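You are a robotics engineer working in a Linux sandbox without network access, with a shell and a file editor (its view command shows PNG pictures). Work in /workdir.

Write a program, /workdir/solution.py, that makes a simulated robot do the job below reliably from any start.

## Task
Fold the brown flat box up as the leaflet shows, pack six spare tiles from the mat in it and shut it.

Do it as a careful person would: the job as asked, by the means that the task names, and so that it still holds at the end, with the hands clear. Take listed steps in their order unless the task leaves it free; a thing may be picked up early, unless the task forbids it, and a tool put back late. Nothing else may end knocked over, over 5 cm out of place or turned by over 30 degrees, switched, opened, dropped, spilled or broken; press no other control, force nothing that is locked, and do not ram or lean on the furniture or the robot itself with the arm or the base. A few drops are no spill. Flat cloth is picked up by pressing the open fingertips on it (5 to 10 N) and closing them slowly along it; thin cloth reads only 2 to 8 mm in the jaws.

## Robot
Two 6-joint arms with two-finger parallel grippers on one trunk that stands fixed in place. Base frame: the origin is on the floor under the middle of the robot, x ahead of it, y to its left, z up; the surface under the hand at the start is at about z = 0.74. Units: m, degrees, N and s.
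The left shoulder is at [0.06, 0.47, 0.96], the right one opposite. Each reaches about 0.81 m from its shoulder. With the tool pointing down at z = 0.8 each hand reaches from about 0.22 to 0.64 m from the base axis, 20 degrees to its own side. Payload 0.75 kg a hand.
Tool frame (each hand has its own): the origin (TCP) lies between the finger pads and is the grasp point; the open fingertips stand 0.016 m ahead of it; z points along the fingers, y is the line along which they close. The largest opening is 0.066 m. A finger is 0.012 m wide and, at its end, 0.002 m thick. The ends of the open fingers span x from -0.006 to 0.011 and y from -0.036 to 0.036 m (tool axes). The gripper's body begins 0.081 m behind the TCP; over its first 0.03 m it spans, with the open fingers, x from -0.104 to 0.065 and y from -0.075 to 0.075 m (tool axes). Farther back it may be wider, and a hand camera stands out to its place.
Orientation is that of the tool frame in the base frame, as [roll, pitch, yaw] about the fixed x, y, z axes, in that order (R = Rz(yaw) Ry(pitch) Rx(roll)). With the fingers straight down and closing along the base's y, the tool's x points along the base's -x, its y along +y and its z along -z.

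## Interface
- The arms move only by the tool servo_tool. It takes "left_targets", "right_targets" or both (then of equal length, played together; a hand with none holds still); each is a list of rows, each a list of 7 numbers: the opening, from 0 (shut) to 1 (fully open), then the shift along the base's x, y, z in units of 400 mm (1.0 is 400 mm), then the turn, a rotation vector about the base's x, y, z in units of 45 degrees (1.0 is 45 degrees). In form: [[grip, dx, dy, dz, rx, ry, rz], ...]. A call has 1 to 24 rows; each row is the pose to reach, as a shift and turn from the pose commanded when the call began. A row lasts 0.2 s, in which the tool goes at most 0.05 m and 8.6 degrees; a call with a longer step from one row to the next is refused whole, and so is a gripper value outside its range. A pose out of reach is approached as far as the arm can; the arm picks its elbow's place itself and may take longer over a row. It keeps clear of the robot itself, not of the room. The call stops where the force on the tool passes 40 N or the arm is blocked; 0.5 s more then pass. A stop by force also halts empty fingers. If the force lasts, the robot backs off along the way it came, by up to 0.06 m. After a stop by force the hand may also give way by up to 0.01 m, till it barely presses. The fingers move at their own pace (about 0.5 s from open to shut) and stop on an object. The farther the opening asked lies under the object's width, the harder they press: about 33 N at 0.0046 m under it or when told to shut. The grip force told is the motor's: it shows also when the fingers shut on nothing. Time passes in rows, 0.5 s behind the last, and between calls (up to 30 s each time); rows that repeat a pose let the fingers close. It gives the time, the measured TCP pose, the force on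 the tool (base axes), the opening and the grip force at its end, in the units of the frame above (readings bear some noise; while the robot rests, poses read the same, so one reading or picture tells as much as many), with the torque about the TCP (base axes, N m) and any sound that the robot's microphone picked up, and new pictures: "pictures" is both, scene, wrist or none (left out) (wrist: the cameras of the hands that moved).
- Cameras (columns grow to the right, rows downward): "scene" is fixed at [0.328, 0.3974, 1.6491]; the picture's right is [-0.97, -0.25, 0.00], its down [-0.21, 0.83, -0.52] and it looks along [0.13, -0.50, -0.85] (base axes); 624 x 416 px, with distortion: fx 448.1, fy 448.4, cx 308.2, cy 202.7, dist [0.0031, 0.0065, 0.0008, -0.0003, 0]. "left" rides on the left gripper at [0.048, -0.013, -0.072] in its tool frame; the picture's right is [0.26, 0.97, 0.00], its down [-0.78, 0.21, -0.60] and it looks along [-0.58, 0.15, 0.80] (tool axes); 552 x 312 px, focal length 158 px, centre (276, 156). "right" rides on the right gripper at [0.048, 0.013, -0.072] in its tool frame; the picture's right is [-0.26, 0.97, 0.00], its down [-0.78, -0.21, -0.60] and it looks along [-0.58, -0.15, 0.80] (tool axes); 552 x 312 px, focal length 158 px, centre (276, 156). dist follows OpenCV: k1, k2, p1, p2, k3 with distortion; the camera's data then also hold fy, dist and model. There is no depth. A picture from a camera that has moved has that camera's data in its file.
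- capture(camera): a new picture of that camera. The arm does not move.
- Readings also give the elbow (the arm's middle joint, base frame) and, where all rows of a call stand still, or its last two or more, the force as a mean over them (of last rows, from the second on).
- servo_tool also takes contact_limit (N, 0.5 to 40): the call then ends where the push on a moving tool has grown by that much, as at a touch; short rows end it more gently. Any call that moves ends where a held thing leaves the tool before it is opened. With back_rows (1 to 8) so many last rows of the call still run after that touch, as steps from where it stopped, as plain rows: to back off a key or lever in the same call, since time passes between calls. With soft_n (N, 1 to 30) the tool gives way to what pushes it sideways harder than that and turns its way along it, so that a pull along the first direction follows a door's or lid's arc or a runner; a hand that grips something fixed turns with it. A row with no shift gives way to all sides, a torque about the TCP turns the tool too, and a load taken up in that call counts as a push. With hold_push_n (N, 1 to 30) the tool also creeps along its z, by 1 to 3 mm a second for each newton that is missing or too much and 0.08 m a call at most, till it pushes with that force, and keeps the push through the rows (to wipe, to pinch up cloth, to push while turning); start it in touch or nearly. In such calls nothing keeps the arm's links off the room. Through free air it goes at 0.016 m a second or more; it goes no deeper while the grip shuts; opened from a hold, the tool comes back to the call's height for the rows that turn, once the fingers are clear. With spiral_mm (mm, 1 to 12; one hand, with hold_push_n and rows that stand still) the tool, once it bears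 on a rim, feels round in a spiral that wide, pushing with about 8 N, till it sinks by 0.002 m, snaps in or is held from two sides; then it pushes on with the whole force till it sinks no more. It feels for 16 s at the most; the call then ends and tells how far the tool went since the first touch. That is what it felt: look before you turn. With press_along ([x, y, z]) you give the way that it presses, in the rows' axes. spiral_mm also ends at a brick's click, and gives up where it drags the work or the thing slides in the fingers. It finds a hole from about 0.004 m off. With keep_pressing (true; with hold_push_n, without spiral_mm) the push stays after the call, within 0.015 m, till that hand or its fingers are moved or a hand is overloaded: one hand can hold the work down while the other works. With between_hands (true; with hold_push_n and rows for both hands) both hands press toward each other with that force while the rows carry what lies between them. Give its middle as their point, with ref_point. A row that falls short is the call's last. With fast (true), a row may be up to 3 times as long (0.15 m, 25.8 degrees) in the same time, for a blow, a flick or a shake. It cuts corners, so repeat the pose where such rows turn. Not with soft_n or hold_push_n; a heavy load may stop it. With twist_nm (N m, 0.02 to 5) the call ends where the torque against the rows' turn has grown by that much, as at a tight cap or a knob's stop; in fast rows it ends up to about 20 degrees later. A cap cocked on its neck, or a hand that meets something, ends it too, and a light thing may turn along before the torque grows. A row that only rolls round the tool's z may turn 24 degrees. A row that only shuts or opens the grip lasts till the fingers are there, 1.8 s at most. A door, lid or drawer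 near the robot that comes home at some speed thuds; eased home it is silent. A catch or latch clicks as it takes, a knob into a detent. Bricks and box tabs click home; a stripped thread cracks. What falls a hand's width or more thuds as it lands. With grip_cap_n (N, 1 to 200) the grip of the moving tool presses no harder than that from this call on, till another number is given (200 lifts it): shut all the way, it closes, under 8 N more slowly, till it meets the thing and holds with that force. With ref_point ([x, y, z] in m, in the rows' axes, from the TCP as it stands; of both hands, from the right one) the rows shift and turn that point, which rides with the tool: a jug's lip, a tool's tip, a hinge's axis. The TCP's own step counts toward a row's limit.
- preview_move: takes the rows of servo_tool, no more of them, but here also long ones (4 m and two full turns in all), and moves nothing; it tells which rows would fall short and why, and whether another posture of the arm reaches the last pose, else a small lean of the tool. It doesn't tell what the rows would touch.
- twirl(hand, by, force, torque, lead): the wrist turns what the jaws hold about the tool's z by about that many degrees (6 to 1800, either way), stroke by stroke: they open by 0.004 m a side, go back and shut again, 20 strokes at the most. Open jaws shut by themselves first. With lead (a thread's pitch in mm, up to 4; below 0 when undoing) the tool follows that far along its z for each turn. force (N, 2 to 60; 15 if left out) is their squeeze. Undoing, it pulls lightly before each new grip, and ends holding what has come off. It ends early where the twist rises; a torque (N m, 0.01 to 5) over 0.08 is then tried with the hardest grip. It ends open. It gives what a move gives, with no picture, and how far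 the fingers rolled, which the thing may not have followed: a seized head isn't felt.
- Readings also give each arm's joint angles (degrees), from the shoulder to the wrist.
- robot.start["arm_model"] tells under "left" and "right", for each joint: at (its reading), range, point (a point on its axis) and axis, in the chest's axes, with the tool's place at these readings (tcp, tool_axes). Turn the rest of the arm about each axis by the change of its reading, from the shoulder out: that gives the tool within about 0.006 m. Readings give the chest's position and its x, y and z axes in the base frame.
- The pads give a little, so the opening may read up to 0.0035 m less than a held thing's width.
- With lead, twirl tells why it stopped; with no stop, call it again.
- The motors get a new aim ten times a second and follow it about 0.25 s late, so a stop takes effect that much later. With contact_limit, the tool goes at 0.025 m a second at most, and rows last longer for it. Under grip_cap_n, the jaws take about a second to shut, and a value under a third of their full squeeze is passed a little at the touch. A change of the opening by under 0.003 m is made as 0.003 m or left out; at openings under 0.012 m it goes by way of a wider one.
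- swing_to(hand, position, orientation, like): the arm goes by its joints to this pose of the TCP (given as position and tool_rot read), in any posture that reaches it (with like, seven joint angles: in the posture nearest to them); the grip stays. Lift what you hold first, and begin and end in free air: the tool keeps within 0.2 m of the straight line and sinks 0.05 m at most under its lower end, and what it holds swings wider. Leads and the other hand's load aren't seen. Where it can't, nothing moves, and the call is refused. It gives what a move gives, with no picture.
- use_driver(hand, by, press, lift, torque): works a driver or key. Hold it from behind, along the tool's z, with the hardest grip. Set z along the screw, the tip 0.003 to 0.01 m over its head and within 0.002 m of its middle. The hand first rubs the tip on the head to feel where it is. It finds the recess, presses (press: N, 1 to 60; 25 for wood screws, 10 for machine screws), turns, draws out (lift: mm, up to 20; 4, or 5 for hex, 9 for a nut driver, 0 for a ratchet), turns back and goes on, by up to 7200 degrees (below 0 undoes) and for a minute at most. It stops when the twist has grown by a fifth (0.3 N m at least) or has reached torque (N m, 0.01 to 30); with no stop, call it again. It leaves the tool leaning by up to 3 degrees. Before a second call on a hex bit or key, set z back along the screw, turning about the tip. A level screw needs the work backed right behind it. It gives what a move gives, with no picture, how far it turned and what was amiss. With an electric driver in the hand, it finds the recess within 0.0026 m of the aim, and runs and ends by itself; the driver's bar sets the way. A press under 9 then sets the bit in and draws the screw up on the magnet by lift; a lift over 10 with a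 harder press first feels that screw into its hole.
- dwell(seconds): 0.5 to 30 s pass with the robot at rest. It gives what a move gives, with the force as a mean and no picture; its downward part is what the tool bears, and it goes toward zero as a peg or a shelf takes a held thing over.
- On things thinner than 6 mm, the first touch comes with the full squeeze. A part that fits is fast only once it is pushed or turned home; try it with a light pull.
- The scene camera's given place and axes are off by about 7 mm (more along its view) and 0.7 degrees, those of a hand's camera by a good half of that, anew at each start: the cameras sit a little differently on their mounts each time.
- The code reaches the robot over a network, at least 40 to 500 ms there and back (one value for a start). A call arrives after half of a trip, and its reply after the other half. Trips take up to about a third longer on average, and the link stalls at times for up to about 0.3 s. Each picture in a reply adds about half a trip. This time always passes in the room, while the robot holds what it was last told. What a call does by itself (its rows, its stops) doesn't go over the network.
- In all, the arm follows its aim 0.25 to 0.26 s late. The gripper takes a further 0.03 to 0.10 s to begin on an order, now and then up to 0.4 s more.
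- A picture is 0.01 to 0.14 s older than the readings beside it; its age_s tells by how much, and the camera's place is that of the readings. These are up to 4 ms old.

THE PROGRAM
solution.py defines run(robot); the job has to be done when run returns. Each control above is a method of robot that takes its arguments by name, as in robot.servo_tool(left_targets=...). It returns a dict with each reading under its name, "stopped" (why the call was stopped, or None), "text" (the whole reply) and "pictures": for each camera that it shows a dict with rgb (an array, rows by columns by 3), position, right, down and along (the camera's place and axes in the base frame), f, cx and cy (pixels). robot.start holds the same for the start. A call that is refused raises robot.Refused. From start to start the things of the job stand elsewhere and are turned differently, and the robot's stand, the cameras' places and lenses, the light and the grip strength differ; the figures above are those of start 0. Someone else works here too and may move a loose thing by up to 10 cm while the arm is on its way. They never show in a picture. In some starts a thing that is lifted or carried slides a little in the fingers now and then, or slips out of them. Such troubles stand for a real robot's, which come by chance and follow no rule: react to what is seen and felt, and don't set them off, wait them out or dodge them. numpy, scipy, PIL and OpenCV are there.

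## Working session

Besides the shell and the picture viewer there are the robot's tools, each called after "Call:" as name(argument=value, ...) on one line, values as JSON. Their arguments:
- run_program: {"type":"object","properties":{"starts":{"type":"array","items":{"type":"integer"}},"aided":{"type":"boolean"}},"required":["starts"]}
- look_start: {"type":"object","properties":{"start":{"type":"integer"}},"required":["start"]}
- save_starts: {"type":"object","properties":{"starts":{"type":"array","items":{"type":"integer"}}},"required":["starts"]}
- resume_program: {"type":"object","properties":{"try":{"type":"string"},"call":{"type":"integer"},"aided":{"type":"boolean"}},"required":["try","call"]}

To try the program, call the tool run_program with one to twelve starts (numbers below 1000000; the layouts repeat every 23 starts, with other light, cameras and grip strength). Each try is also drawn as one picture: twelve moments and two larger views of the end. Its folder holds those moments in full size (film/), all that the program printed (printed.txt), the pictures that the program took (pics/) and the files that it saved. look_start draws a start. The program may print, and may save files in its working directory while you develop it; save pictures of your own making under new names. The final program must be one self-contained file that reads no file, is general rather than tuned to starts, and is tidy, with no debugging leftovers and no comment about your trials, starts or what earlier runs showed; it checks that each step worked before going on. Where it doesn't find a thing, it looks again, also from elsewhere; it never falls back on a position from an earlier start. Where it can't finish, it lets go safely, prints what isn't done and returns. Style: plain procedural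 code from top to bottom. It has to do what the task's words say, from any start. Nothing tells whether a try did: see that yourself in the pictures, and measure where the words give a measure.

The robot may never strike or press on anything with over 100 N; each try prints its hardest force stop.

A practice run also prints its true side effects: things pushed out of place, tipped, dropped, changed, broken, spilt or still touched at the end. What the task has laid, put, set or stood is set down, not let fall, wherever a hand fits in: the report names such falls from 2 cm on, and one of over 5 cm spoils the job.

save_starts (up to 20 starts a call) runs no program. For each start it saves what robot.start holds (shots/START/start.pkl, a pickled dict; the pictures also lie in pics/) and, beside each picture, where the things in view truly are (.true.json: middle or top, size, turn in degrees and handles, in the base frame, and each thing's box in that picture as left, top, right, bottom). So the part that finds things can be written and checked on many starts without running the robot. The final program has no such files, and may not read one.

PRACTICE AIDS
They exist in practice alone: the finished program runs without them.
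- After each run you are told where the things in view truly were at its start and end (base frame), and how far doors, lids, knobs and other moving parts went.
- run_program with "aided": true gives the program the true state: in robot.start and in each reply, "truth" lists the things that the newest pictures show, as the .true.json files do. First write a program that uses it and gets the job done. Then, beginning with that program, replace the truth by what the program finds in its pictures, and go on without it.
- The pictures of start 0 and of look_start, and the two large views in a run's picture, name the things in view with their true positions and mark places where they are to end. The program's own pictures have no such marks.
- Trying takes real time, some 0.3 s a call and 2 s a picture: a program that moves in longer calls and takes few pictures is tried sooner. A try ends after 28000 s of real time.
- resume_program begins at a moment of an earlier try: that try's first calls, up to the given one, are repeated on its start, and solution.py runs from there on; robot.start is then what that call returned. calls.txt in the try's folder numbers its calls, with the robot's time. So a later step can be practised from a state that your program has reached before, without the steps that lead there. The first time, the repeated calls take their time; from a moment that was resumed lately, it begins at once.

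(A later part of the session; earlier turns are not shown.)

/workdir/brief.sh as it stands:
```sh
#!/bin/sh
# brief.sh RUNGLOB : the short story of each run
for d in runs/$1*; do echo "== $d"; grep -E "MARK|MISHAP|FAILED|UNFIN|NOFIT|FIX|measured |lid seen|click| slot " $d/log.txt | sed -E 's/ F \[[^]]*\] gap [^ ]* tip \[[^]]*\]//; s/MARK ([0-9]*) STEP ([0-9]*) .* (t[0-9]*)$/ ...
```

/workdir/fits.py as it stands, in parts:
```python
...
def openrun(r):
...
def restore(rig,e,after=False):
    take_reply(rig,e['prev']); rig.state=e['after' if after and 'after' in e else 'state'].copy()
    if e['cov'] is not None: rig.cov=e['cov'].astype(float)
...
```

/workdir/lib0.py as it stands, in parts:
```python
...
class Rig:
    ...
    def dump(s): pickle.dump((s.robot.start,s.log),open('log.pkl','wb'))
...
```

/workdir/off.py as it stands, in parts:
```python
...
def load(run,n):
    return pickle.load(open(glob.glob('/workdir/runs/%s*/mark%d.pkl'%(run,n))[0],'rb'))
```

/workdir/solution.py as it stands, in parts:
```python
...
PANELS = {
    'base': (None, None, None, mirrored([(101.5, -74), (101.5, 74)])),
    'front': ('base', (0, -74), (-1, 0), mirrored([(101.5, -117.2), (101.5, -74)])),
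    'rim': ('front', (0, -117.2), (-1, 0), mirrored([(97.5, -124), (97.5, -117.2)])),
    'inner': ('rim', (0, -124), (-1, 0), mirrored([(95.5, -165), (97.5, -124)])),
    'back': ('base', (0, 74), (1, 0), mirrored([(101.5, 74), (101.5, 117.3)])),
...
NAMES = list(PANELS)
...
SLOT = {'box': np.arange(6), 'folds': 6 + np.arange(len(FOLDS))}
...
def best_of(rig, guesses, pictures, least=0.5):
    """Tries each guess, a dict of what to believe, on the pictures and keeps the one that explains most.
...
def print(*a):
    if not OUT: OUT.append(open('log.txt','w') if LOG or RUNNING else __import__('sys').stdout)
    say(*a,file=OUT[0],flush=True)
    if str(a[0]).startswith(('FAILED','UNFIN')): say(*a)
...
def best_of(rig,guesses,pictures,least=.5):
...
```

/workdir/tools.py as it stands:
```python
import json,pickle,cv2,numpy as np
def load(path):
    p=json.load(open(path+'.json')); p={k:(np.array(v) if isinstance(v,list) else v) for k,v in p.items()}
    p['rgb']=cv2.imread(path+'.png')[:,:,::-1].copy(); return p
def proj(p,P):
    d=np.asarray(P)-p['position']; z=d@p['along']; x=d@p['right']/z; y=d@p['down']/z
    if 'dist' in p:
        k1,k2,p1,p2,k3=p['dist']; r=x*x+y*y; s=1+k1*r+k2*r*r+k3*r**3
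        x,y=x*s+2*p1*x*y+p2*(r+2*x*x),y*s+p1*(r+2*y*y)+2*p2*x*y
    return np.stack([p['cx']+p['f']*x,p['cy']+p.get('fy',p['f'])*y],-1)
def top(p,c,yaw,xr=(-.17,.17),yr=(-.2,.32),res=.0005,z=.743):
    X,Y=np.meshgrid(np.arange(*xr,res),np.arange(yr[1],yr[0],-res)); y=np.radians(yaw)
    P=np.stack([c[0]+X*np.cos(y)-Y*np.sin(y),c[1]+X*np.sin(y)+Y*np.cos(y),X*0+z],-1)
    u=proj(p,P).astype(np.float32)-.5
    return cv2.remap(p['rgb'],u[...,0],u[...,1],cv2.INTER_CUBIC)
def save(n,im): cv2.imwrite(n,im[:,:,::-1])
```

```bash
cd /workdir; ls runs | tail -30; nproc; ./brief.sh 090_start59 60; cat dbg.py
```

```text
070_start12
071_start12
072_start24
072_start28
072_start31
072_start42
073_start31
074_start31
075_start31
076_start24
077_start24
078_start24
079_start28
079_start31
079_start42
080_start42
081_start42
082_start42
083_start42
084_start42
085_start42
086_start42
087_start28
087_start47
087_start53
088_start47
089_start47
090_start47
090_start54
090_start59
2
== runs/090_start59
|#0 @0 t0
#1 @20 t24|53 t85 measured sideR 31 (1 looks) sideR=29(31)|FIX 75 sideR 76 1|75 t125 measured sideR 75 (2 looks) sideR=76(75)|93 t157 measured sideR 75 (1 looks) sideR=79(75)|FIX 116 sideR 82 1|FIX 120 sideR 82 12|120 t200 measured sideR 3 (3 looks) fearR=-3(0) sideR=82(3) |FIX 123 sideR 82 4|FIX 144 sideR 82 3|FIX 148 sideR 82 14|148 t252 measured sideR 83 (3 looks) fearR=-2(0) sideR=82(83
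#2 @148 t252|184 t320 measured sideL 26 (1 looks) sideL=24(26)|206 t359 measured sideL 77 (1 looks) sideL=77(77)
#3 @206 t359|FIX 235 bearR 83 5|FIX 239 bearR 83 3|239 t426 measured bearR 79 (3 looks) bearR=83(79) sideR=82(8|252 t454 measured fearR 83 (1 looks) fearR=83(83) sideR=82(8
#4 @255 t463|283 t512 measured bearL 82 (2 looks) sideL=77(78) bearL=82(8|296 t540 measured fearL 81 (1 looks) sideL=77(80) fearL=82(8
#5 @300 t548|336 t609 measured rim 18 (1 looks) inner=-1(8) rim=19(10)|356 t643 measured rim 33 (1 looks) inner=0(10) rim=32(24)
#6 @402 t700
#7 @414 t723|call 475 stopped in row 2 (left hand): the held thing left t
#8 @488 t816|call 495 heard: click, click
#9 @496 t827|528 t891 measured wingR 35 (1 looks) wingR=37(35)|545 t917 measured wingR 72 (1 looks) wingR=72(72)
#10 @545 t917|581 t982 measured wingL 19 (1 looks) wingL=22(19)|605 t1024 measured wingL 60 (2 looks) wingL=60(60)
#11 @605 t1024|633 t1078 measured tuck 36 (1 looks) tuck=35(36)|FIX 652 tuck 69 -15|FIX 655 tuck 69 6|FIX 657 tuck 69 12|657 t1122 measured tuck 12 (3 looks) tuck=69(12)|FIX 662 tuck 69 13|FIX 682 tuck 75 1|FIX 687 tuck 75 0|687 t1171 measured tuck -0 (3 looks) tuck=75(-0)|FIX 691 tuck 75 0|FIX 709 tuck 75 12|FIX 712 tuck 75 27|FIX 715 tuck 75 67|715 t1219 measured tuck 5 (3 looks) tuck=75(5)|FIX 720 tuck 75 7|FIX 738 tuck 77 -6|FIX 741 tuck 77 25|FIX 743 tuck 77 15|743 t1267 measured tuck 68 (3 looks) tuck=77(68)
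#12 @743 t1267|791 slot (54, 40, 1) seen [55. 42.]|820 slot (-54, 40, 1) seen [-52.  39.]|852 slot (0, 42, 0) seen [ 2. 41.]|885 slot (58, -18, 0) seen [ 56. -20.]|921 slot (0, -18, 0) seen [ -0. -19.]|958 slot (-58, -18, 0) seen [-62. -18.]
#13 @963 t1646|FIX 1082 tuck 88 76|1082 t1804 lid seen 91 87 tuck=88(76) lid=92(87)|FIX 1087 tuck 88 75|1087 t1822 lid seen 90 87 |MARK 1087 t1822|MARK 1092 end|
from solution import *
del print
from tools import load,save
def draw(p,view,angles={},sc=1,col=(0,0,255),im=None):
    if im is None: im=cv2.resize(p['rgb'],None,fx=sc,fy=sc,interpolation=cv2.INTER_CUBIC)
    F=panel_frames(angles); eye=np.linalg.inv(view)[:3,3]
    for n,T in F.items():
        c=np.array(PANELS[n][3],float); z=1.5*np.sign(apply(np.linalg.inv(T),eye)[2])
        for a,b in zip(c,np.roll(c,-1,0)):
            P=np.linspace(a,b,max(2,int(np.linalg.norm(b-a)/4))); P=apply(T,np.c_[P,np.full(len(P),z)]); L=apply(view,P)
            for u in project(p,L[(L[:,2]>15)&~hidden(P,eye,F)]):
                if np.abs(u).max()<3000: cv2.circle(im,tuple(np.int32(np.rint((u+.5)*sc-.5))),0 if sc==1 else 1,col,-1)
    return im
def grid(o,n=3,name='v/a.png'):
    o=list(o)
    while len(o)%n: o.append(o[0]*0)
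    save(name,np.vstack([np.hstack(o[i:i+n]) for i in range(0,len(o),n)]))
def boxT(c,yaw): return frame([c[0]*1000,c[1]*1000,740],turn([0,0,yaw]))
```

```bash
cd /workdir; cat > m1.py <<'EOF'
from fits import *
import solution, sys
out=[]
_fl=solution.fit_lines; last=[]
def fl(*a,**k):
    f=_fl(*a,**k); last.append(f); return f
solution.fit_lines=fl
for run in sys.argv[2:]:
    rig,L=openrun(run); rig.robot=None
    for e in L:
        g=e.get('guesses')
        if not g or len(g)<5 or 'box' in g[0] or 'back' in g[0]: continue
        hinges=list(g[0]); b,a=e['truth']
        if not all(h in a for h in hinges): continue
        (cam,p),=e['r']['pictures'].items()
        restore(rig,e); del last[:]
        t=solution.best_of(rig,g,{cam:p})
        rows=[]
        for (m,s,ff),f in zip(solution.DEBUG,last):
            if f is None: continue
            rows.append(dict(angle=sum(s[SLOT[h]] for h in hinges),merit=m,hit=f['hit'],index=f['found']['index'],crease=f['found']['crease'],band=f['found']['band'],state=s))
        p.pop('prepared',None)
        out.append(dict(run=run,n=e['n'],hinges=hinges,true=sum(a[h] for h in hinges),rows=rows))
pickle.dump(out,open(sys.argv[1],'wb'))
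EOF
(OMP_NUM_THREADS=1 timeout 560 python3 m1.py ma.pkl 090_start47 090_start59 090_start54 079_start28 072_start24 > m1a.txt 2>&1 &) ; OMP_NUM_THREADS=1 timeout 560 python3 m1.py mb.pkl 087_start28 087_start47 087_start53 079_start31 079_start42 072_start42 072_start31; sleep 20; cat m1a.txt; ls -la m?.pkl
```

```text
-rw-r--r-- 1 agent agent 4168148 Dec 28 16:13 ma.pkl
-rw-r--r-- 1 agent agent 6669893 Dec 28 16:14 mb.pkl
```

```bash
cd /workdir; cat > m2.py <<'EOF'
import pickle,numpy as np
from solution import NAMES,PANELS
D=pickle.load(open('ma.pkl','rb'))+pickle.load(open('mb.pkl','rb'))
print(len(D))
def ev(f,show=False):
    bad=0;marg=[]
    for d in D:
        ms=[(f(r,d),r['angle']) for r in d['rows'] if r['merit']]
        good=[m for m,a in ms if abs(a-d['true'])<9]; other=[(m,a) for m,a in ms if abs(a-d['true'])>=14]
        if not good: 
            if show: print('nogood',d['run'],d['n'],d['hinges'],round(d['true']))
            continue
        mg=max(good)-max(other,default=(-99,0))[0]; marg.append(mg)
        if mg<0:
            bad+=1
            if show: print(d['run'],d['n'],d['hinges'],round(d['true']),'%.1f'%mg,round(max(other)[1]))
    marg=np.array(marg); return bad,len(marg),np.percentile(marg,[2,10,25,50]).round(1)
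H=lambda r:r['hit'][~np.isnan(r['hit'])]
if __name__=='__main__':
  print(ev(lambda r,d:(H(r)-.3).sum(),True))
  for t in (.3,.4,.5,.6,.65,.7): print(t,ev(lambda r,d:(H(r)-t).sum()))
  for t in (.2,.3,.4,.5): print('sq',t,ev(lambda r,d:(H(r)**2-t).sum()))
  for t in (.1,.2,.3,.4): print('4',t,ev(lambda r,d:(H(r)**4-t).sum()))
EOF
python3 m2.py
```

```text
346
090_start47 204 ['fearR'] 83 -1.9 -3
090_start47 488 ['wingR'] 39 -1.7 11
090_start47 490 ['wingR'] 39 -2.1 10
090_start47 514 ['wingR'] 62 -3.2 32
090_start47 639 ['tuck'] 67 -1.4 2
090_start47 663 ['tuck'] 89 -2.7 -1
090_start47 665 ['tuck'] 89 -2.6 6
nogood 090_start47 667 ['tuck'] 89
090_start47 687 ['tuck'] 94 -0.7 17
090_start59 75 ['sideR'] 76 -0.7 1
090_start59 116 ['sideR'] 82 -4.4 1
090_start59 120 ['sideR'] 82 -5.3 12
090_start59 144 ['sideR'] 82 -1.1 3
090_start59 148 ['sideR'] 82 -0.3 14
090_start59 235 ['bearR'] 83 -1.2 5
090_start59 239 ['bearR'] 83 -0.1 3
090_start59 652 ['tuck'] 69 -2.8 -12
090_start59 655 ['tuck'] 69 -2.1 6
090_start59 657 ['tuck'] 69 -3.9 12
090_start59 682 ['tuck'] 75 -2.0 -4
090_start59 687 ['tuck'] 75 -3.2 0
090_start59 709 ['tuck'] 75 -2.0 -8
090_start59 712 ['tuck'] 75 -2.4 27
090_start59 738 ['tuck'] 77 -1.7 -6
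090_start59 743 ['tuck'] 77 -2.2 15
079_start28 119 ['sideR'] 79 -1.3 24
079_start28 266 ['bearR'] 83 -3.7 -1
nogood 079_start28 268 ['bearR'] 83
nogood 079_start28 272 ['bearR'] 83
079_start28 454 ['rim', 'inner', 'front'] 59 -1.0 33
087_start28 84 ['sideR'] 76 -1.8 13
087_start28 179 ['sideL'] 44 -0.4 1
087_start28 230 ['bearR'] 83 -0.0 -4
087_start28 234 ['bearR'] 83 -0.3 27
087_start28 247 ['bearR'] 89 -2.7 3
087_start28 716 ['tuck'] 68 -4.5 -10
087_start28 719 ['tuck'] 68 -4.0 -9
087_start47 204 ['fearR'] 84 -2.0 2
087_start47 207 ['fearR'] 84 -4.4 -4
087_start47 594 ['tuck'] 68 -1.2 -5
087_start47 597 ['tuck'] 68 -1.4 -7
087_start53 207 ['fearR'] 84 -0.9 3
087_start53 615 ['tuck'] 35 -0.7 1
087_start53 618 ['tuck'] 35 -3.1 4
087_start53 634 ['tuck'] 71 -2.7 -10
087_start53 637 ['tuck'] 71 -1.8 3
087_start53 667 ['tuck'] 72 -1.3 11
079_start31 238 ['bearR'] 84 -1.9 2
079_start31 242 ['bearR'] 84 -1.7 4
079_start31 264 ['bearR'] 88 -1.4 34
079_start31 438 ['rim', 'inner', 'front'] 73 -7.6 91
079_start31 469 ['rim', 'inner', 'front'] 71 -1.0 52
079_start31 472 ['rim', 'inner', 'front'] 71 -5.4 122
079_start31 483 ['rim', 'inner', 'front'] 71 -2.4 94
079_start31 489 ['rim', 'inner', 'front'] 71 -1.2 98
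079_start31 558 ['rim', 'inner', 'front'] 268 -7.9 252
079_start31 562 ['rim', 'inner', 'front'] 268 -9.6 236
079_start31 715 ['wingL'] 51 -0.0 25
079_start42 209 ['bearR'] 83 -2.1 -3
079_start42 212 ['bearR'] 83 -1.2 38
nogood 079_start42 225 ['bearR'] 89
079_start42 229 ['bearR'] 89 -1.8 -3
079_start42 232 ['bearR'] 89 -1.1 38
079_start42 246 ['bearR'] 91 -0.1 37
079_start42 249 ['bearR'] 91 -0.6 5
079_start42 252 ['bearR'] 91 -0.9 39
079_start42 499 ['rim', 'inner', 'front'] 76 -3.1 117
079_start42 502 ['rim', 'inner', 'front'] 76 -1.9 148
079_start42 505 ['rim', 'inner', 'front'] 76 -4.3 169
079_start42 586 ['rim', 'inner', 'front'] 119 -4.6 201
079_start42 590 ['rim', 'inner', 'front'] 119 -2.9 211
079_start42 592 ['rim', 'inner', 'front'] 119 -3.7 211
079_start42 665 ['rim', 'inner', 'front'] 119 -0.5 249
079_start42 669 ['rim', 'inner', 'front'] 119 -8.4 237
079_start42 732 ['rim', 'inner', 'front'] 155 -5.9 214
(71, 342, array([-4.7, -2. ,  0.9,  4.4]))
0.3 (71, 342, array([-4.7, -2. ,  0.9,  4.4]))
0.4 (63, 342, array([-3.8, -1. ,  1.4,  4.9]))
0.5 (46, 342, array([-3.2, -0.5,  1.7,  5. ]))
0.6 (35, 342, array([-2.6, -0. ,  1.8,  4.6]))
0.65 (37, 342, array([-2.5, -0.2,  1.8,  4.3]))
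0.7 (45, 342, array([-2.6, -0.6,  1.6,  4.1]))
sq 0.2 (82, 342, array([-5.7, -2.5,  0.4,  4.1]))
sq 0.3 (70, 342, array([-4.8, -1.8,  0.9,  4.3]))
sq 0.4 (53, 342, array([-4.3, -1.1,  1.2,  4.1]))
sq 0.5 (61, 342, array([-4. , -1.1,  1.2,  3.5]))
4 0.1 (93, 342, array([-7. , -4.1, -0.5,  2.7]))
4 0.2 (89, 342, array([-6. , -3.1, -0.2,  2.6]))
4 0.3 (95, 342, array([-6. , -2.6, -0.3,  2. ]))
4 0.4 (114, 342, array([-7.3, -4.1, -0.8,  1.7]))
```

```bash
cd /workdir; cat > m3.py <<'EOF'
from m2 import *
D[:]=[d for d in D if len(d['hinges'])<3]
def own(r,d):
    m=np.isin(np.array(NAMES)[r['index']],d['hinges'])&~np.isnan(r['hit']); return r['hit'][m]
def rest(r,d):
    m=~np.isin(np.array(NAMES)[r['index']],d['hinges'])&~np.isnan(r['hit']); return r['hit'][m]
if __name__=='__main__':
  for t in (.3,.5,.55,.6,.65,.7): print(t,ev(lambda r,d:(H(r)-t).sum()))
  for t in (.5,.6,.7):
    for u in (.4,.5,.6,.7): print('own',t,'rest',u,ev(lambda r,d:(own(r,d)-t).sum()+(rest(r,d)-u).sum()))
  for t in (.5,.6,.7):
    for w in (0,.3,.6): print('own',t,'w',w,ev(lambda r,d:(own(r,d)-t).sum()+w*(rest(r,d)-.6).sum()))
  print(ev(lambda r,d:(H(r)-.6).sum(),True))
EOF
python3 m3.py
```

```text
346
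0.3 (54, 315, array([-3.6, -1.4,  1.5,  4.7]))
0.5 (32, 315, array([-1.9,  0. ,  2.1,  5.3]))
0.55 (27, 315, array([-1.5,  0.2,  2. ,  5.2]))
0.6 (26, 315, array([-1.4,  0.3,  2.2,  4.9]))
0.65 (28, 315, array([-1.4,  0.1,  2.1,  4.5]))
0.7 (36, 315, array([-2.4, -0.3,  1.7,  4.3]))
own 0.5 rest 0.4 (33, 315, array([-2. , -0. ,  2. ,  5.4]))
own 0.5 rest 0.5 (32, 315, array([-1.9,  0. ,  2.1,  5.3]))
own 0.5 rest 0.6 (30, 315, array([-1.9,  0.2,  1.9,  5. ]))
own 0.5 rest 0.7 (33, 315, array([-2. , -0.2,  1.7,  4.4]))
own 0.6 rest 0.4 (25, 315, array([-1.2,  0.7,  2.5,  5.4]))
own 0.6 rest 0.5 (24, 315, array([-1.4,  0.5,  2.2,  5.4]))
own 0.6 rest 0.6 (26, 315, array([-1.4,  0.3,  2.2,  4.9]))
own 0.6 rest 0.7 (33, 315, array([-1.6, -0. ,  1.7,  4.3]))
own 0.7 rest 0.4 (14, 315, array([-0.9,  0.9,  2.8,  5.3]))
own 0.7 rest 0.5 (18, 315, array([-1.2,  0.6,  2.7,  5. ]))
own 0.7 rest 0.6 (22, 315, array([-1.4,  0.4,  2.3,  4.6]))
own 0.7 rest 0.7 (36, 315, array([-2.4, -0.3,  1.7,  4.3]))
own 0.5 w 0 (55, 315, array([-3.4, -0.9,  0.6,  2.4]))
own 0.5 w 0.3 (36, 315, array([-2.3, -0.1,  1.2,  3.3]))
own 0.5 w 0.6 (30, 315, array([-1.9,  0.1,  1.6,  4.1]))
own 0.6 w 0 (47, 315, array([-4.5, -0.8,  0.7,  2.6]))
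own 0.6 w 0.3 (35, 315, array([-2.1, -0.1,  1.4,  3.3]))
own 0.6 w 0.6 (27, 315, array([-1.5,  0.3,  1.8,  4.1]))
own 0.7 w 0 (63, 315, array([-5.8, -1. ,  0.6,  3.1]))
own 0.7 w 0.3 (37, 315, array([-3.5, -0.4,  1.3,  3.3]))
own 0.7 w 0.6 (29, 315, array([-1.7,  0.2,  1.6,  3.9]))
090_start47 204 ['fearR'] 83 -0.7 -3
090_start47 488 ['wingR'] 39 -1.4 11
090_start47 490 ['wingR'] 39 -0.0 10
090_start47 514 ['wingR'] 62 -2.0 32
nogood 090_start47 667 ['tuck'] 89
090_start59 73 ['sideR'] 76 -0.5 116
090_start59 235 ['bearR'] 83 -0.6 5
079_start28 266 ['bearR'] 83 -2.5 -1
nogood 079_start28 268 ['bearR'] 83
nogood 079_start28 272 ['bearR'] 83
087_start28 230 ['bearR'] 83 -0.3 -4
087_start28 234 ['bearR'] 83 -0.0 27
087_start28 247 ['bearR'] 89 -2.3 75
087_start28 716 ['tuck'] 68 -0.9 -10
087_start28 719 ['tuck'] 68 -3.2 -9
087_start47 204 ['fearR'] 84 -1.2 2
087_start47 207 ['fearR'] 84 -2.6 -4
087_start53 615 ['tuck'] 35 -0.4 1
087_start53 618 ['tuck'] 35 -3.4 4
079_start31 238 ['bearR'] 84 -0.4 2
079_start31 242 ['bearR'] 84 -0.4 4
079_start42 209 ['bearR'] 83 -0.9 -3
079_start42 212 ['bearR'] 83 -0.5 26
nogood 079_start42 225 ['bearR'] 89
079_start42 229 ['bearR'] 89 -0.6 -3
079_start42 232 ['bearR'] 89 -0.8 38
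079_start42 246 ['bearR'] 91 -0.4 77
079_start42 249 ['bearR'] 91 -1.0 75
079_start42 252 ['bearR'] 91 -0.8 -6
072_start42 414 ['rim'] 1 -0.3 50
(26, 315, array([-1.4,  0.3,  2.2,  4.9]))
```

```bash
cd /workdir; cat > m4.py <<'EOF'
import re,glob,sys
for run in sys.argv[1:]:
  for d in sorted(glob.glob('runs/%s*'%run)):
    print('==',d); cur=[]; on=False; last={}
    for l in open(d+'/log.txt'):
        for k,v in re.findall(r'(\w+)=(-?\d+)\(',l): last[k]=int(v)
        m=re.match(r'(\d+) t\d+ (shut|tipped|lean) F \[(.*?)\] gap ([\d.]+)/(\d+)',l)
        if m:
            if m[2]=='shut': cur=[]; on=True
            if on: cur.append('%s%.0f/%s'%({'shut':'S','tipped':'t','lean':''}[m[2]],float(m[4]),m[5]))
        if 'STOPPED' in l: cur.append('STOP')
        m=re.match(r'(\d+) t\d+ measured (\w+) (-?\d+)',l)
        if m and on:
            print(m[1],m[2],'est',m[3],'true',last.get(m[2]),' '.join(cur)); on=False
EOF
python3 m4.py 087 090 | cut -c1-170
```

```text
== runs/087_start28
60 sideR est 24 true 24 S54/9 t53/12 t53/13 t53/12 t52/12 t52/13 50/9 48/7 36/0 25/0 14/0 0/0
88 sideR est 77 true 76 S57/7 55/9 51/6 43/5 33/0 22/0 10/0 7/8 7/7
117 sideR est 82 true 81 S25/1 22/7 19/7 14/6 13/6 8/9 8/11
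158 sideL est 18 true 16 S54/9 t53/12 t53/12 t52/13 t52/13 t51/11 50/7 39/0 30/0 20/0 10/0 0/26
181 sideL est 47 true 44 S60/9 59/9 56/10 51/6 46/6 40/8 40/9
206 sideL est 83 true 80 S48/5 39/2 30/0 20/5 11/6 8/9 8/10
358 rim est 13 true 17 S56/9 t56/12 t56/12 t56/12 t55/13 t55/12 54/7 52/6 49/7 49/7
382 rim est 26 true 28 S60/9 t59/13 t59/13 t58/12 t57/11 t55/6 51/7 48/7 46/7
571 wingR est 34 true 73 S53/6 t53/12 t53/13 t52/13 t51/13 t50/12 48/7 45/8 42/8 42/8
590 wingR est 57 true 58 S44/4 38/0 31/0 24/0 19/0 36/0
631 wingL est 20 true 24 S50/9 t50/13 t50/13 t49/12 t49/12 t48/12 46/9 43/6 36/0 36/0
659 wingL est 51 true 51 S57/6 54/6 48/6 40/0 33/0 38/0
691 tuck est 10 true 17 S53/6 t52/16 t52/15 t52/16 t47/11 t46/10 45/8 34/0 21/0 21/0
719 tuck est 69 true 68 S56/7 t55/16 t50/9 t49/6 t48/3 t47/0 43/7 29/0 18/0 18/0
== runs/087_start47
44 sideR est 30 true 29 S55/9 t54/12 t54/13 t54/12 t53/12 t53/13 52/9 50/8 48/9 48/9
66 sideR est 76 true 77 S59/6 56/7 51/6 42/4 31/0 18/0 12/6 10/10
93 sideR est 82 true 81 S26/1 22/8 19/6 16/6 14/6 12/8 11/7
128 sideL est 27 true 23 S54/3 t52/12 t52/12 t52/12 t52/12 t51/13 50/10 48/6 40/10 39/10
153 sideL est 82 true 80 S59/9 57/6 52/7 44/7 32/0 20/0 8/0 3/12 4/10
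294 rim est 18 true 18 S58/10 t58/12 t58/12 t57/12 t57/14 t57/12 56/8 52/8 50/8 50/7
311 rim est 34 true 32 S60/6 58/7 57/6 54/6 50/6 48/6 48/6
505 wingR est 38 true 39 S54/9 t54/12 t54/13 t53/13 t52/12 t52/13 49/9 46/8 43/7 42/9
532 wingL est 21 true 23 S53/8 t52/12 t52/11 t52/12 t51/12 t50/13 48/7 40/0 40/0
550 wingL est 48 true 50 S54/8 52/5 47/7 40/0 34/2 39/0
577 tuck est 36 true 34 S53/7 t53/16 t53/15 t52/17 t52/16 t48/12 46/8 44/8 41/9 41/8
599 tuck est 71 true 68 S51/5 46/5 37/0 27/0 21/0 20/0
== runs/087_start53
60 sideR est 30 true 31 S56/8 t56/15 t56/13 t55/12 t55/14 t54/12 53/7 51/9 48/7 48/8
80 sideR est 79 true 76 S57/6 53/7 45/5 35/0 23/0 13/5 12/6
123 sideL est 23 true 22 S55/6 t54/15 t53/14 t53/12 t53/15 t52/13 51/7 47/7 32/0 20/0 9/0 0/23
149 sideL est 80 true 77 S59/7 56/8 53/6 47/6 38/1 25/0 14/0 8/7 8/8
291 rim est 11 true 12 S59/8 t59/14 t58/13 t58/13 t57/14 t57/13 55/8 51/7 40/0 39/0
315 rim est 23 true 24 S60/8 t60/14 t59/12 t59/14 t58/12 t57/10 52/7 48/7 47/7
512 wingR est 35 true 36 S52/7 t52/14 t52/13 t51/12 t50/13 t50/12 47/8 45/9 42/9 42/8
530 wingR est 59 true 59 S44/6 39/0 34/0 28/0 22/0 35/0
566 wingL est 8 true 15 S51/7 t50/14 t50/14 t50/12 t49/14 t49/12 39/0 34/0 36/0
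587 wingL est 44 true 46 S51/8 t50/15 t49/14 t48/15 t47/12 t46/8 42/6 38/1 38/0
618 tuck est 33 true 35 S54/8 t54/17 t53/16 t53/17 t50/11 t50/9 47/9 45/7 42/7 41/7
640 tuck est 6 true 71 S47/6 40/5 30/2 21/4 16/0 17/0
667 tuck est 64 true 72 S50/0 t35/0 t34/0 t34/0 t34/0 t34/0 21/0 16/0 17/0
== runs/090_start47
43 sideR est 31 true 30 S56/9 t56/12 t56/13 t56/12 t55/12 t54/13 53/9 51/7 49/8 49/8
66 sideR est 76 true 75 S58/8 55/8 52/6 42/3 30/0 18/0 12/6 12/5
96 sideR est 81 true 80 S26/1 22/8 20/6 16/7 14/6 12/8 11/7
135 sideL est 21 true 22 S54/5 t53/13 t53/11 t53/12 t52/13 t52/13 50/9 48/8 40/6 39/10
157 sideL est 79 true 78 S59/7 56/9 52/6 44/3 35/0 23/0 10/0 7/9 7/9
291 rim est 17 true 18 S58/6 t58/13 t58/11 t58/12 t57/13 t57/13 56/6 52/7 50/7 50/8
311 rim est 33 true 32 S60/6 58/7 57/6 54/6 50/7 47/8 47/8
490 wingR est 10 true 39 S54/8 t54/12 t54/12 t53/13 t53/12 t52/12 49/9 46/8 43/7 43/9
522 wingR est 62 true 62 S48/1 t39/1 t38/0 t37/0 t37/0 t37/0 28/0 19/0 STOP
562 wingL est 32 true 34 S54/5 t54/12 t53/13 t53/11 t52/13 t51/12 49/9 44/7 41/8 41/8
584 wingL est 62 true 61 S50/6 43/6 33/2 28/0 23/0 28/0
615 tuck est 35 true 33 S54/8 t54/16 t54/16 t53/16 t50/12 t49/10 47/7 44/6 41/6 41/7
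642 tuck est 61 true 67 S52/6 47/6 39/6 28/0 18/0 19/0
667 tuck est 18 true 89 S32/3 23/8 21/7 14/6 10/9 7/20 7/20
691 tuck est 87 true 94 S49/10 43/5 33/2 22/0 10/0 0/0
== runs/090_start54
56 sideR est 31 true 32 S58/8 t58/12 t58/13 t58/11 t57/12 t56/12 54/9 52/10 50/9 50/9
82 sideR est 79 true 79 S54/4 51/9 44/6 32/0 22/0 12/3 10/9 10/9
125 sideL est 28 true 23 S54/8 t53/12 t53/13 t53/12 t52/13 t52/13 51/10 49/6 39/9 39/11
148 sideL est 79 true 77 S59/6 56/8 53/6 45/6 35/0 22/0 11/0 2/14 3/15
== runs/090_start59
53 sideR est 31 true 29 S56/6 t56/12 t56/13 t55/12 t55/13 t54/12 52/9 51/7 48/6 47/7
75 sideR est 75 true 76 S58/8 55/9 50/8 43/6 33/0 22/0 12/6 10/11
93 sideR est 75 true 79 S26/2 22/6 18/7 14/7 13/7 11/6
120 sideR est 3 true 82 S32/0 27/6 23/6 20/6 17/6 15/10
148 sideR est 83 true 82 S59/6 t48/0 t47/0 t47/0 t47/0 t46/0 36/0 26/0 13/0 6/9 6/9
184 sideL est 26 true 24 S59/7 t56/12 t56/13 t55/12 t55/12 t54/12 52/9 50/6 42/4 40/7 40/8
206 sideL est 77 true 77 S59/7 57/10 53/8 46/5 36/0 24/0 12/0 10/7 9/6
336 rim est 18 true 19 S58/9 t57/13 t57/11 t57/12 t56/13 t56/11 55/8 53/6 51/7 51/6
356 rim est 33 true 32 S60/10 58/6 56/8 52/6 50/5 47/6 47/6
528 wingR est 35 true 37 S54/7 t53/12 t53/13 t52/14 t52/13 t51/12 49/7 46/9 42/7 42/7
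545 wingR est 72 true 72 S44/4 33/1 26/0 19/0 13/0 25/0
581 wingL est 19 true 22 S57/6 t53/13 t52/12 t52/12 t51/12 t51/11 48/6 37/0 27/0 26/0
605 wingL est 60 true 60 S55/10 52/6 49/6 39/2 29/1 27/0
633 tuck est 36 true 35 S56/7 t56/17 t55/16 t55/16 t51/11 t50/9 48/9 45/8 41/8 41/8
657 tuck est 12 true 69 S51/6 47/9 40/6 29/1 21/0 18/0 18/0
687 tuck est -0 true 75 S50/2 t37/0 t37/0 t37/0 t36/0 t36/0 25/0 17/0 18/0
715 tuck est 5 true 75 S50/0 t37/0 t36/0 t36/0 t36/0 t36/0 23/0 18/0 17/0
743 tuck est 68 true 77 S50/2 t36/0 t35/0 t35/0 t35/0 t35/0 23/0 16/0 17/0
```

```bash
cd /workdir; cat > m5.py <<'EOF'
from m3 import *
# previous true angle per picture
for i,d in enumerate(D):
    prev=[e['true'] for e in D[:i] if e['run']==d['run'] and e['hinges']==d['hinges'] and d['n']-e['n']>11]
    d['prev']=prev[-1] if prev else 0
    h=d['hinges'][0]; w=dict(s=82,w=58,t=68,r=38).get(h[0])
    d['exp']=80 if w is None else min(d['prev']+14,w-8)
D[:]=[d for d in D if not (d['run'].startswith('07') and d['hinges'][0] in('rim','wingL','wingR','tuck'))]
for t in (.6,.7,.8):
  for u in (.3,.4):
    for slope,cap in ((99,0),(4,7),(6,5)):
        print(t,u,slope,cap,ev(lambda r,d:(own(r,d)-t).sum()+(rest(r,d)-u).sum()-np.clip((d['exp']-r['angle'])/slope,0,cap)))
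print(ev(lambda r,d:(own(r,d)-.7).sum()+(rest(r,d)-.3).sum()-np.clip((d['exp']-r['angle'])/4,0,7),True))
EOF
python3 m5.py
```

```text
346
0.6 0.3 99 0 (24, 265, array([-1.7,  0.1,  2. ,  4.7]))
0.6 0.3 4 7 (3, 265, array([1. , 4.1, 6.5, 9.1]))
0.6 0.3 6 5 (3, 265, array([1. , 3.5, 5.5, 7.7]))
0.6 0.4 99 0 (25, 265, array([-1.6,  0. ,  2. ,  4.7]))
0.6 0.4 4 7 (3, 265, array([1. , 4. , 6.5, 8.8]))
0.6 0.4 6 5 (4, 265, array([0.9, 3.5, 5.6, 7.8]))
0.7 0.3 99 0 (18, 265, array([-1.1,  0.5,  2.5,  4.9]))
0.7 0.3 4 7 (3, 265, array([1.3, 3.8, 6.7, 9.4]))
0.7 0.3 6 5 (3, 265, array([1.2, 3.5, 5.5, 8. ]))
0.7 0.4 99 0 (14, 265, array([-1.2,  0.6,  2.5,  4.9]))
0.7 0.4 4 7 (2, 265, array([1.3, 3.8, 6.6, 8.9]))
0.7 0.4 6 5 (3, 265, array([1.2, 3.4, 5.6, 7.9]))
0.8 0.3 99 0 (14, 265, array([-0.6,  0.8,  2.7,  5.1]))
0.8 0.3 4 7 (2, 265, array([1. , 3.5, 6.9, 9.4]))
0.8 0.3 6 5 (2, 265, array([1.2, 3. , 5.6, 8.2]))
0.8 0.4 99 0 (14, 265, array([-0.9,  0.9,  2.6,  5.1]))
0.8 0.4 4 7 (2, 265, array([1. , 3.4, 6.1, 8.9]))
0.8 0.4 6 5 (3, 265, array([1.2, 2.9, 5.5, 7.9]))
090_start47 488 ['wingR'] 39 -1.1 11
090_start47 665 ['tuck'] 89 -0.1 65
nogood 090_start47 667 ['tuck'] 89
nogood 079_start28 268 ['bearR'] 83
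nogood 079_start28 272 ['bearR'] 83
087_start53 618 ['tuck'] 35 -0.4 4
nogood 079_start42 225 ['bearR'] 89
(3, 265, array([1.3, 3.8, 6.7, 9.4]))
```

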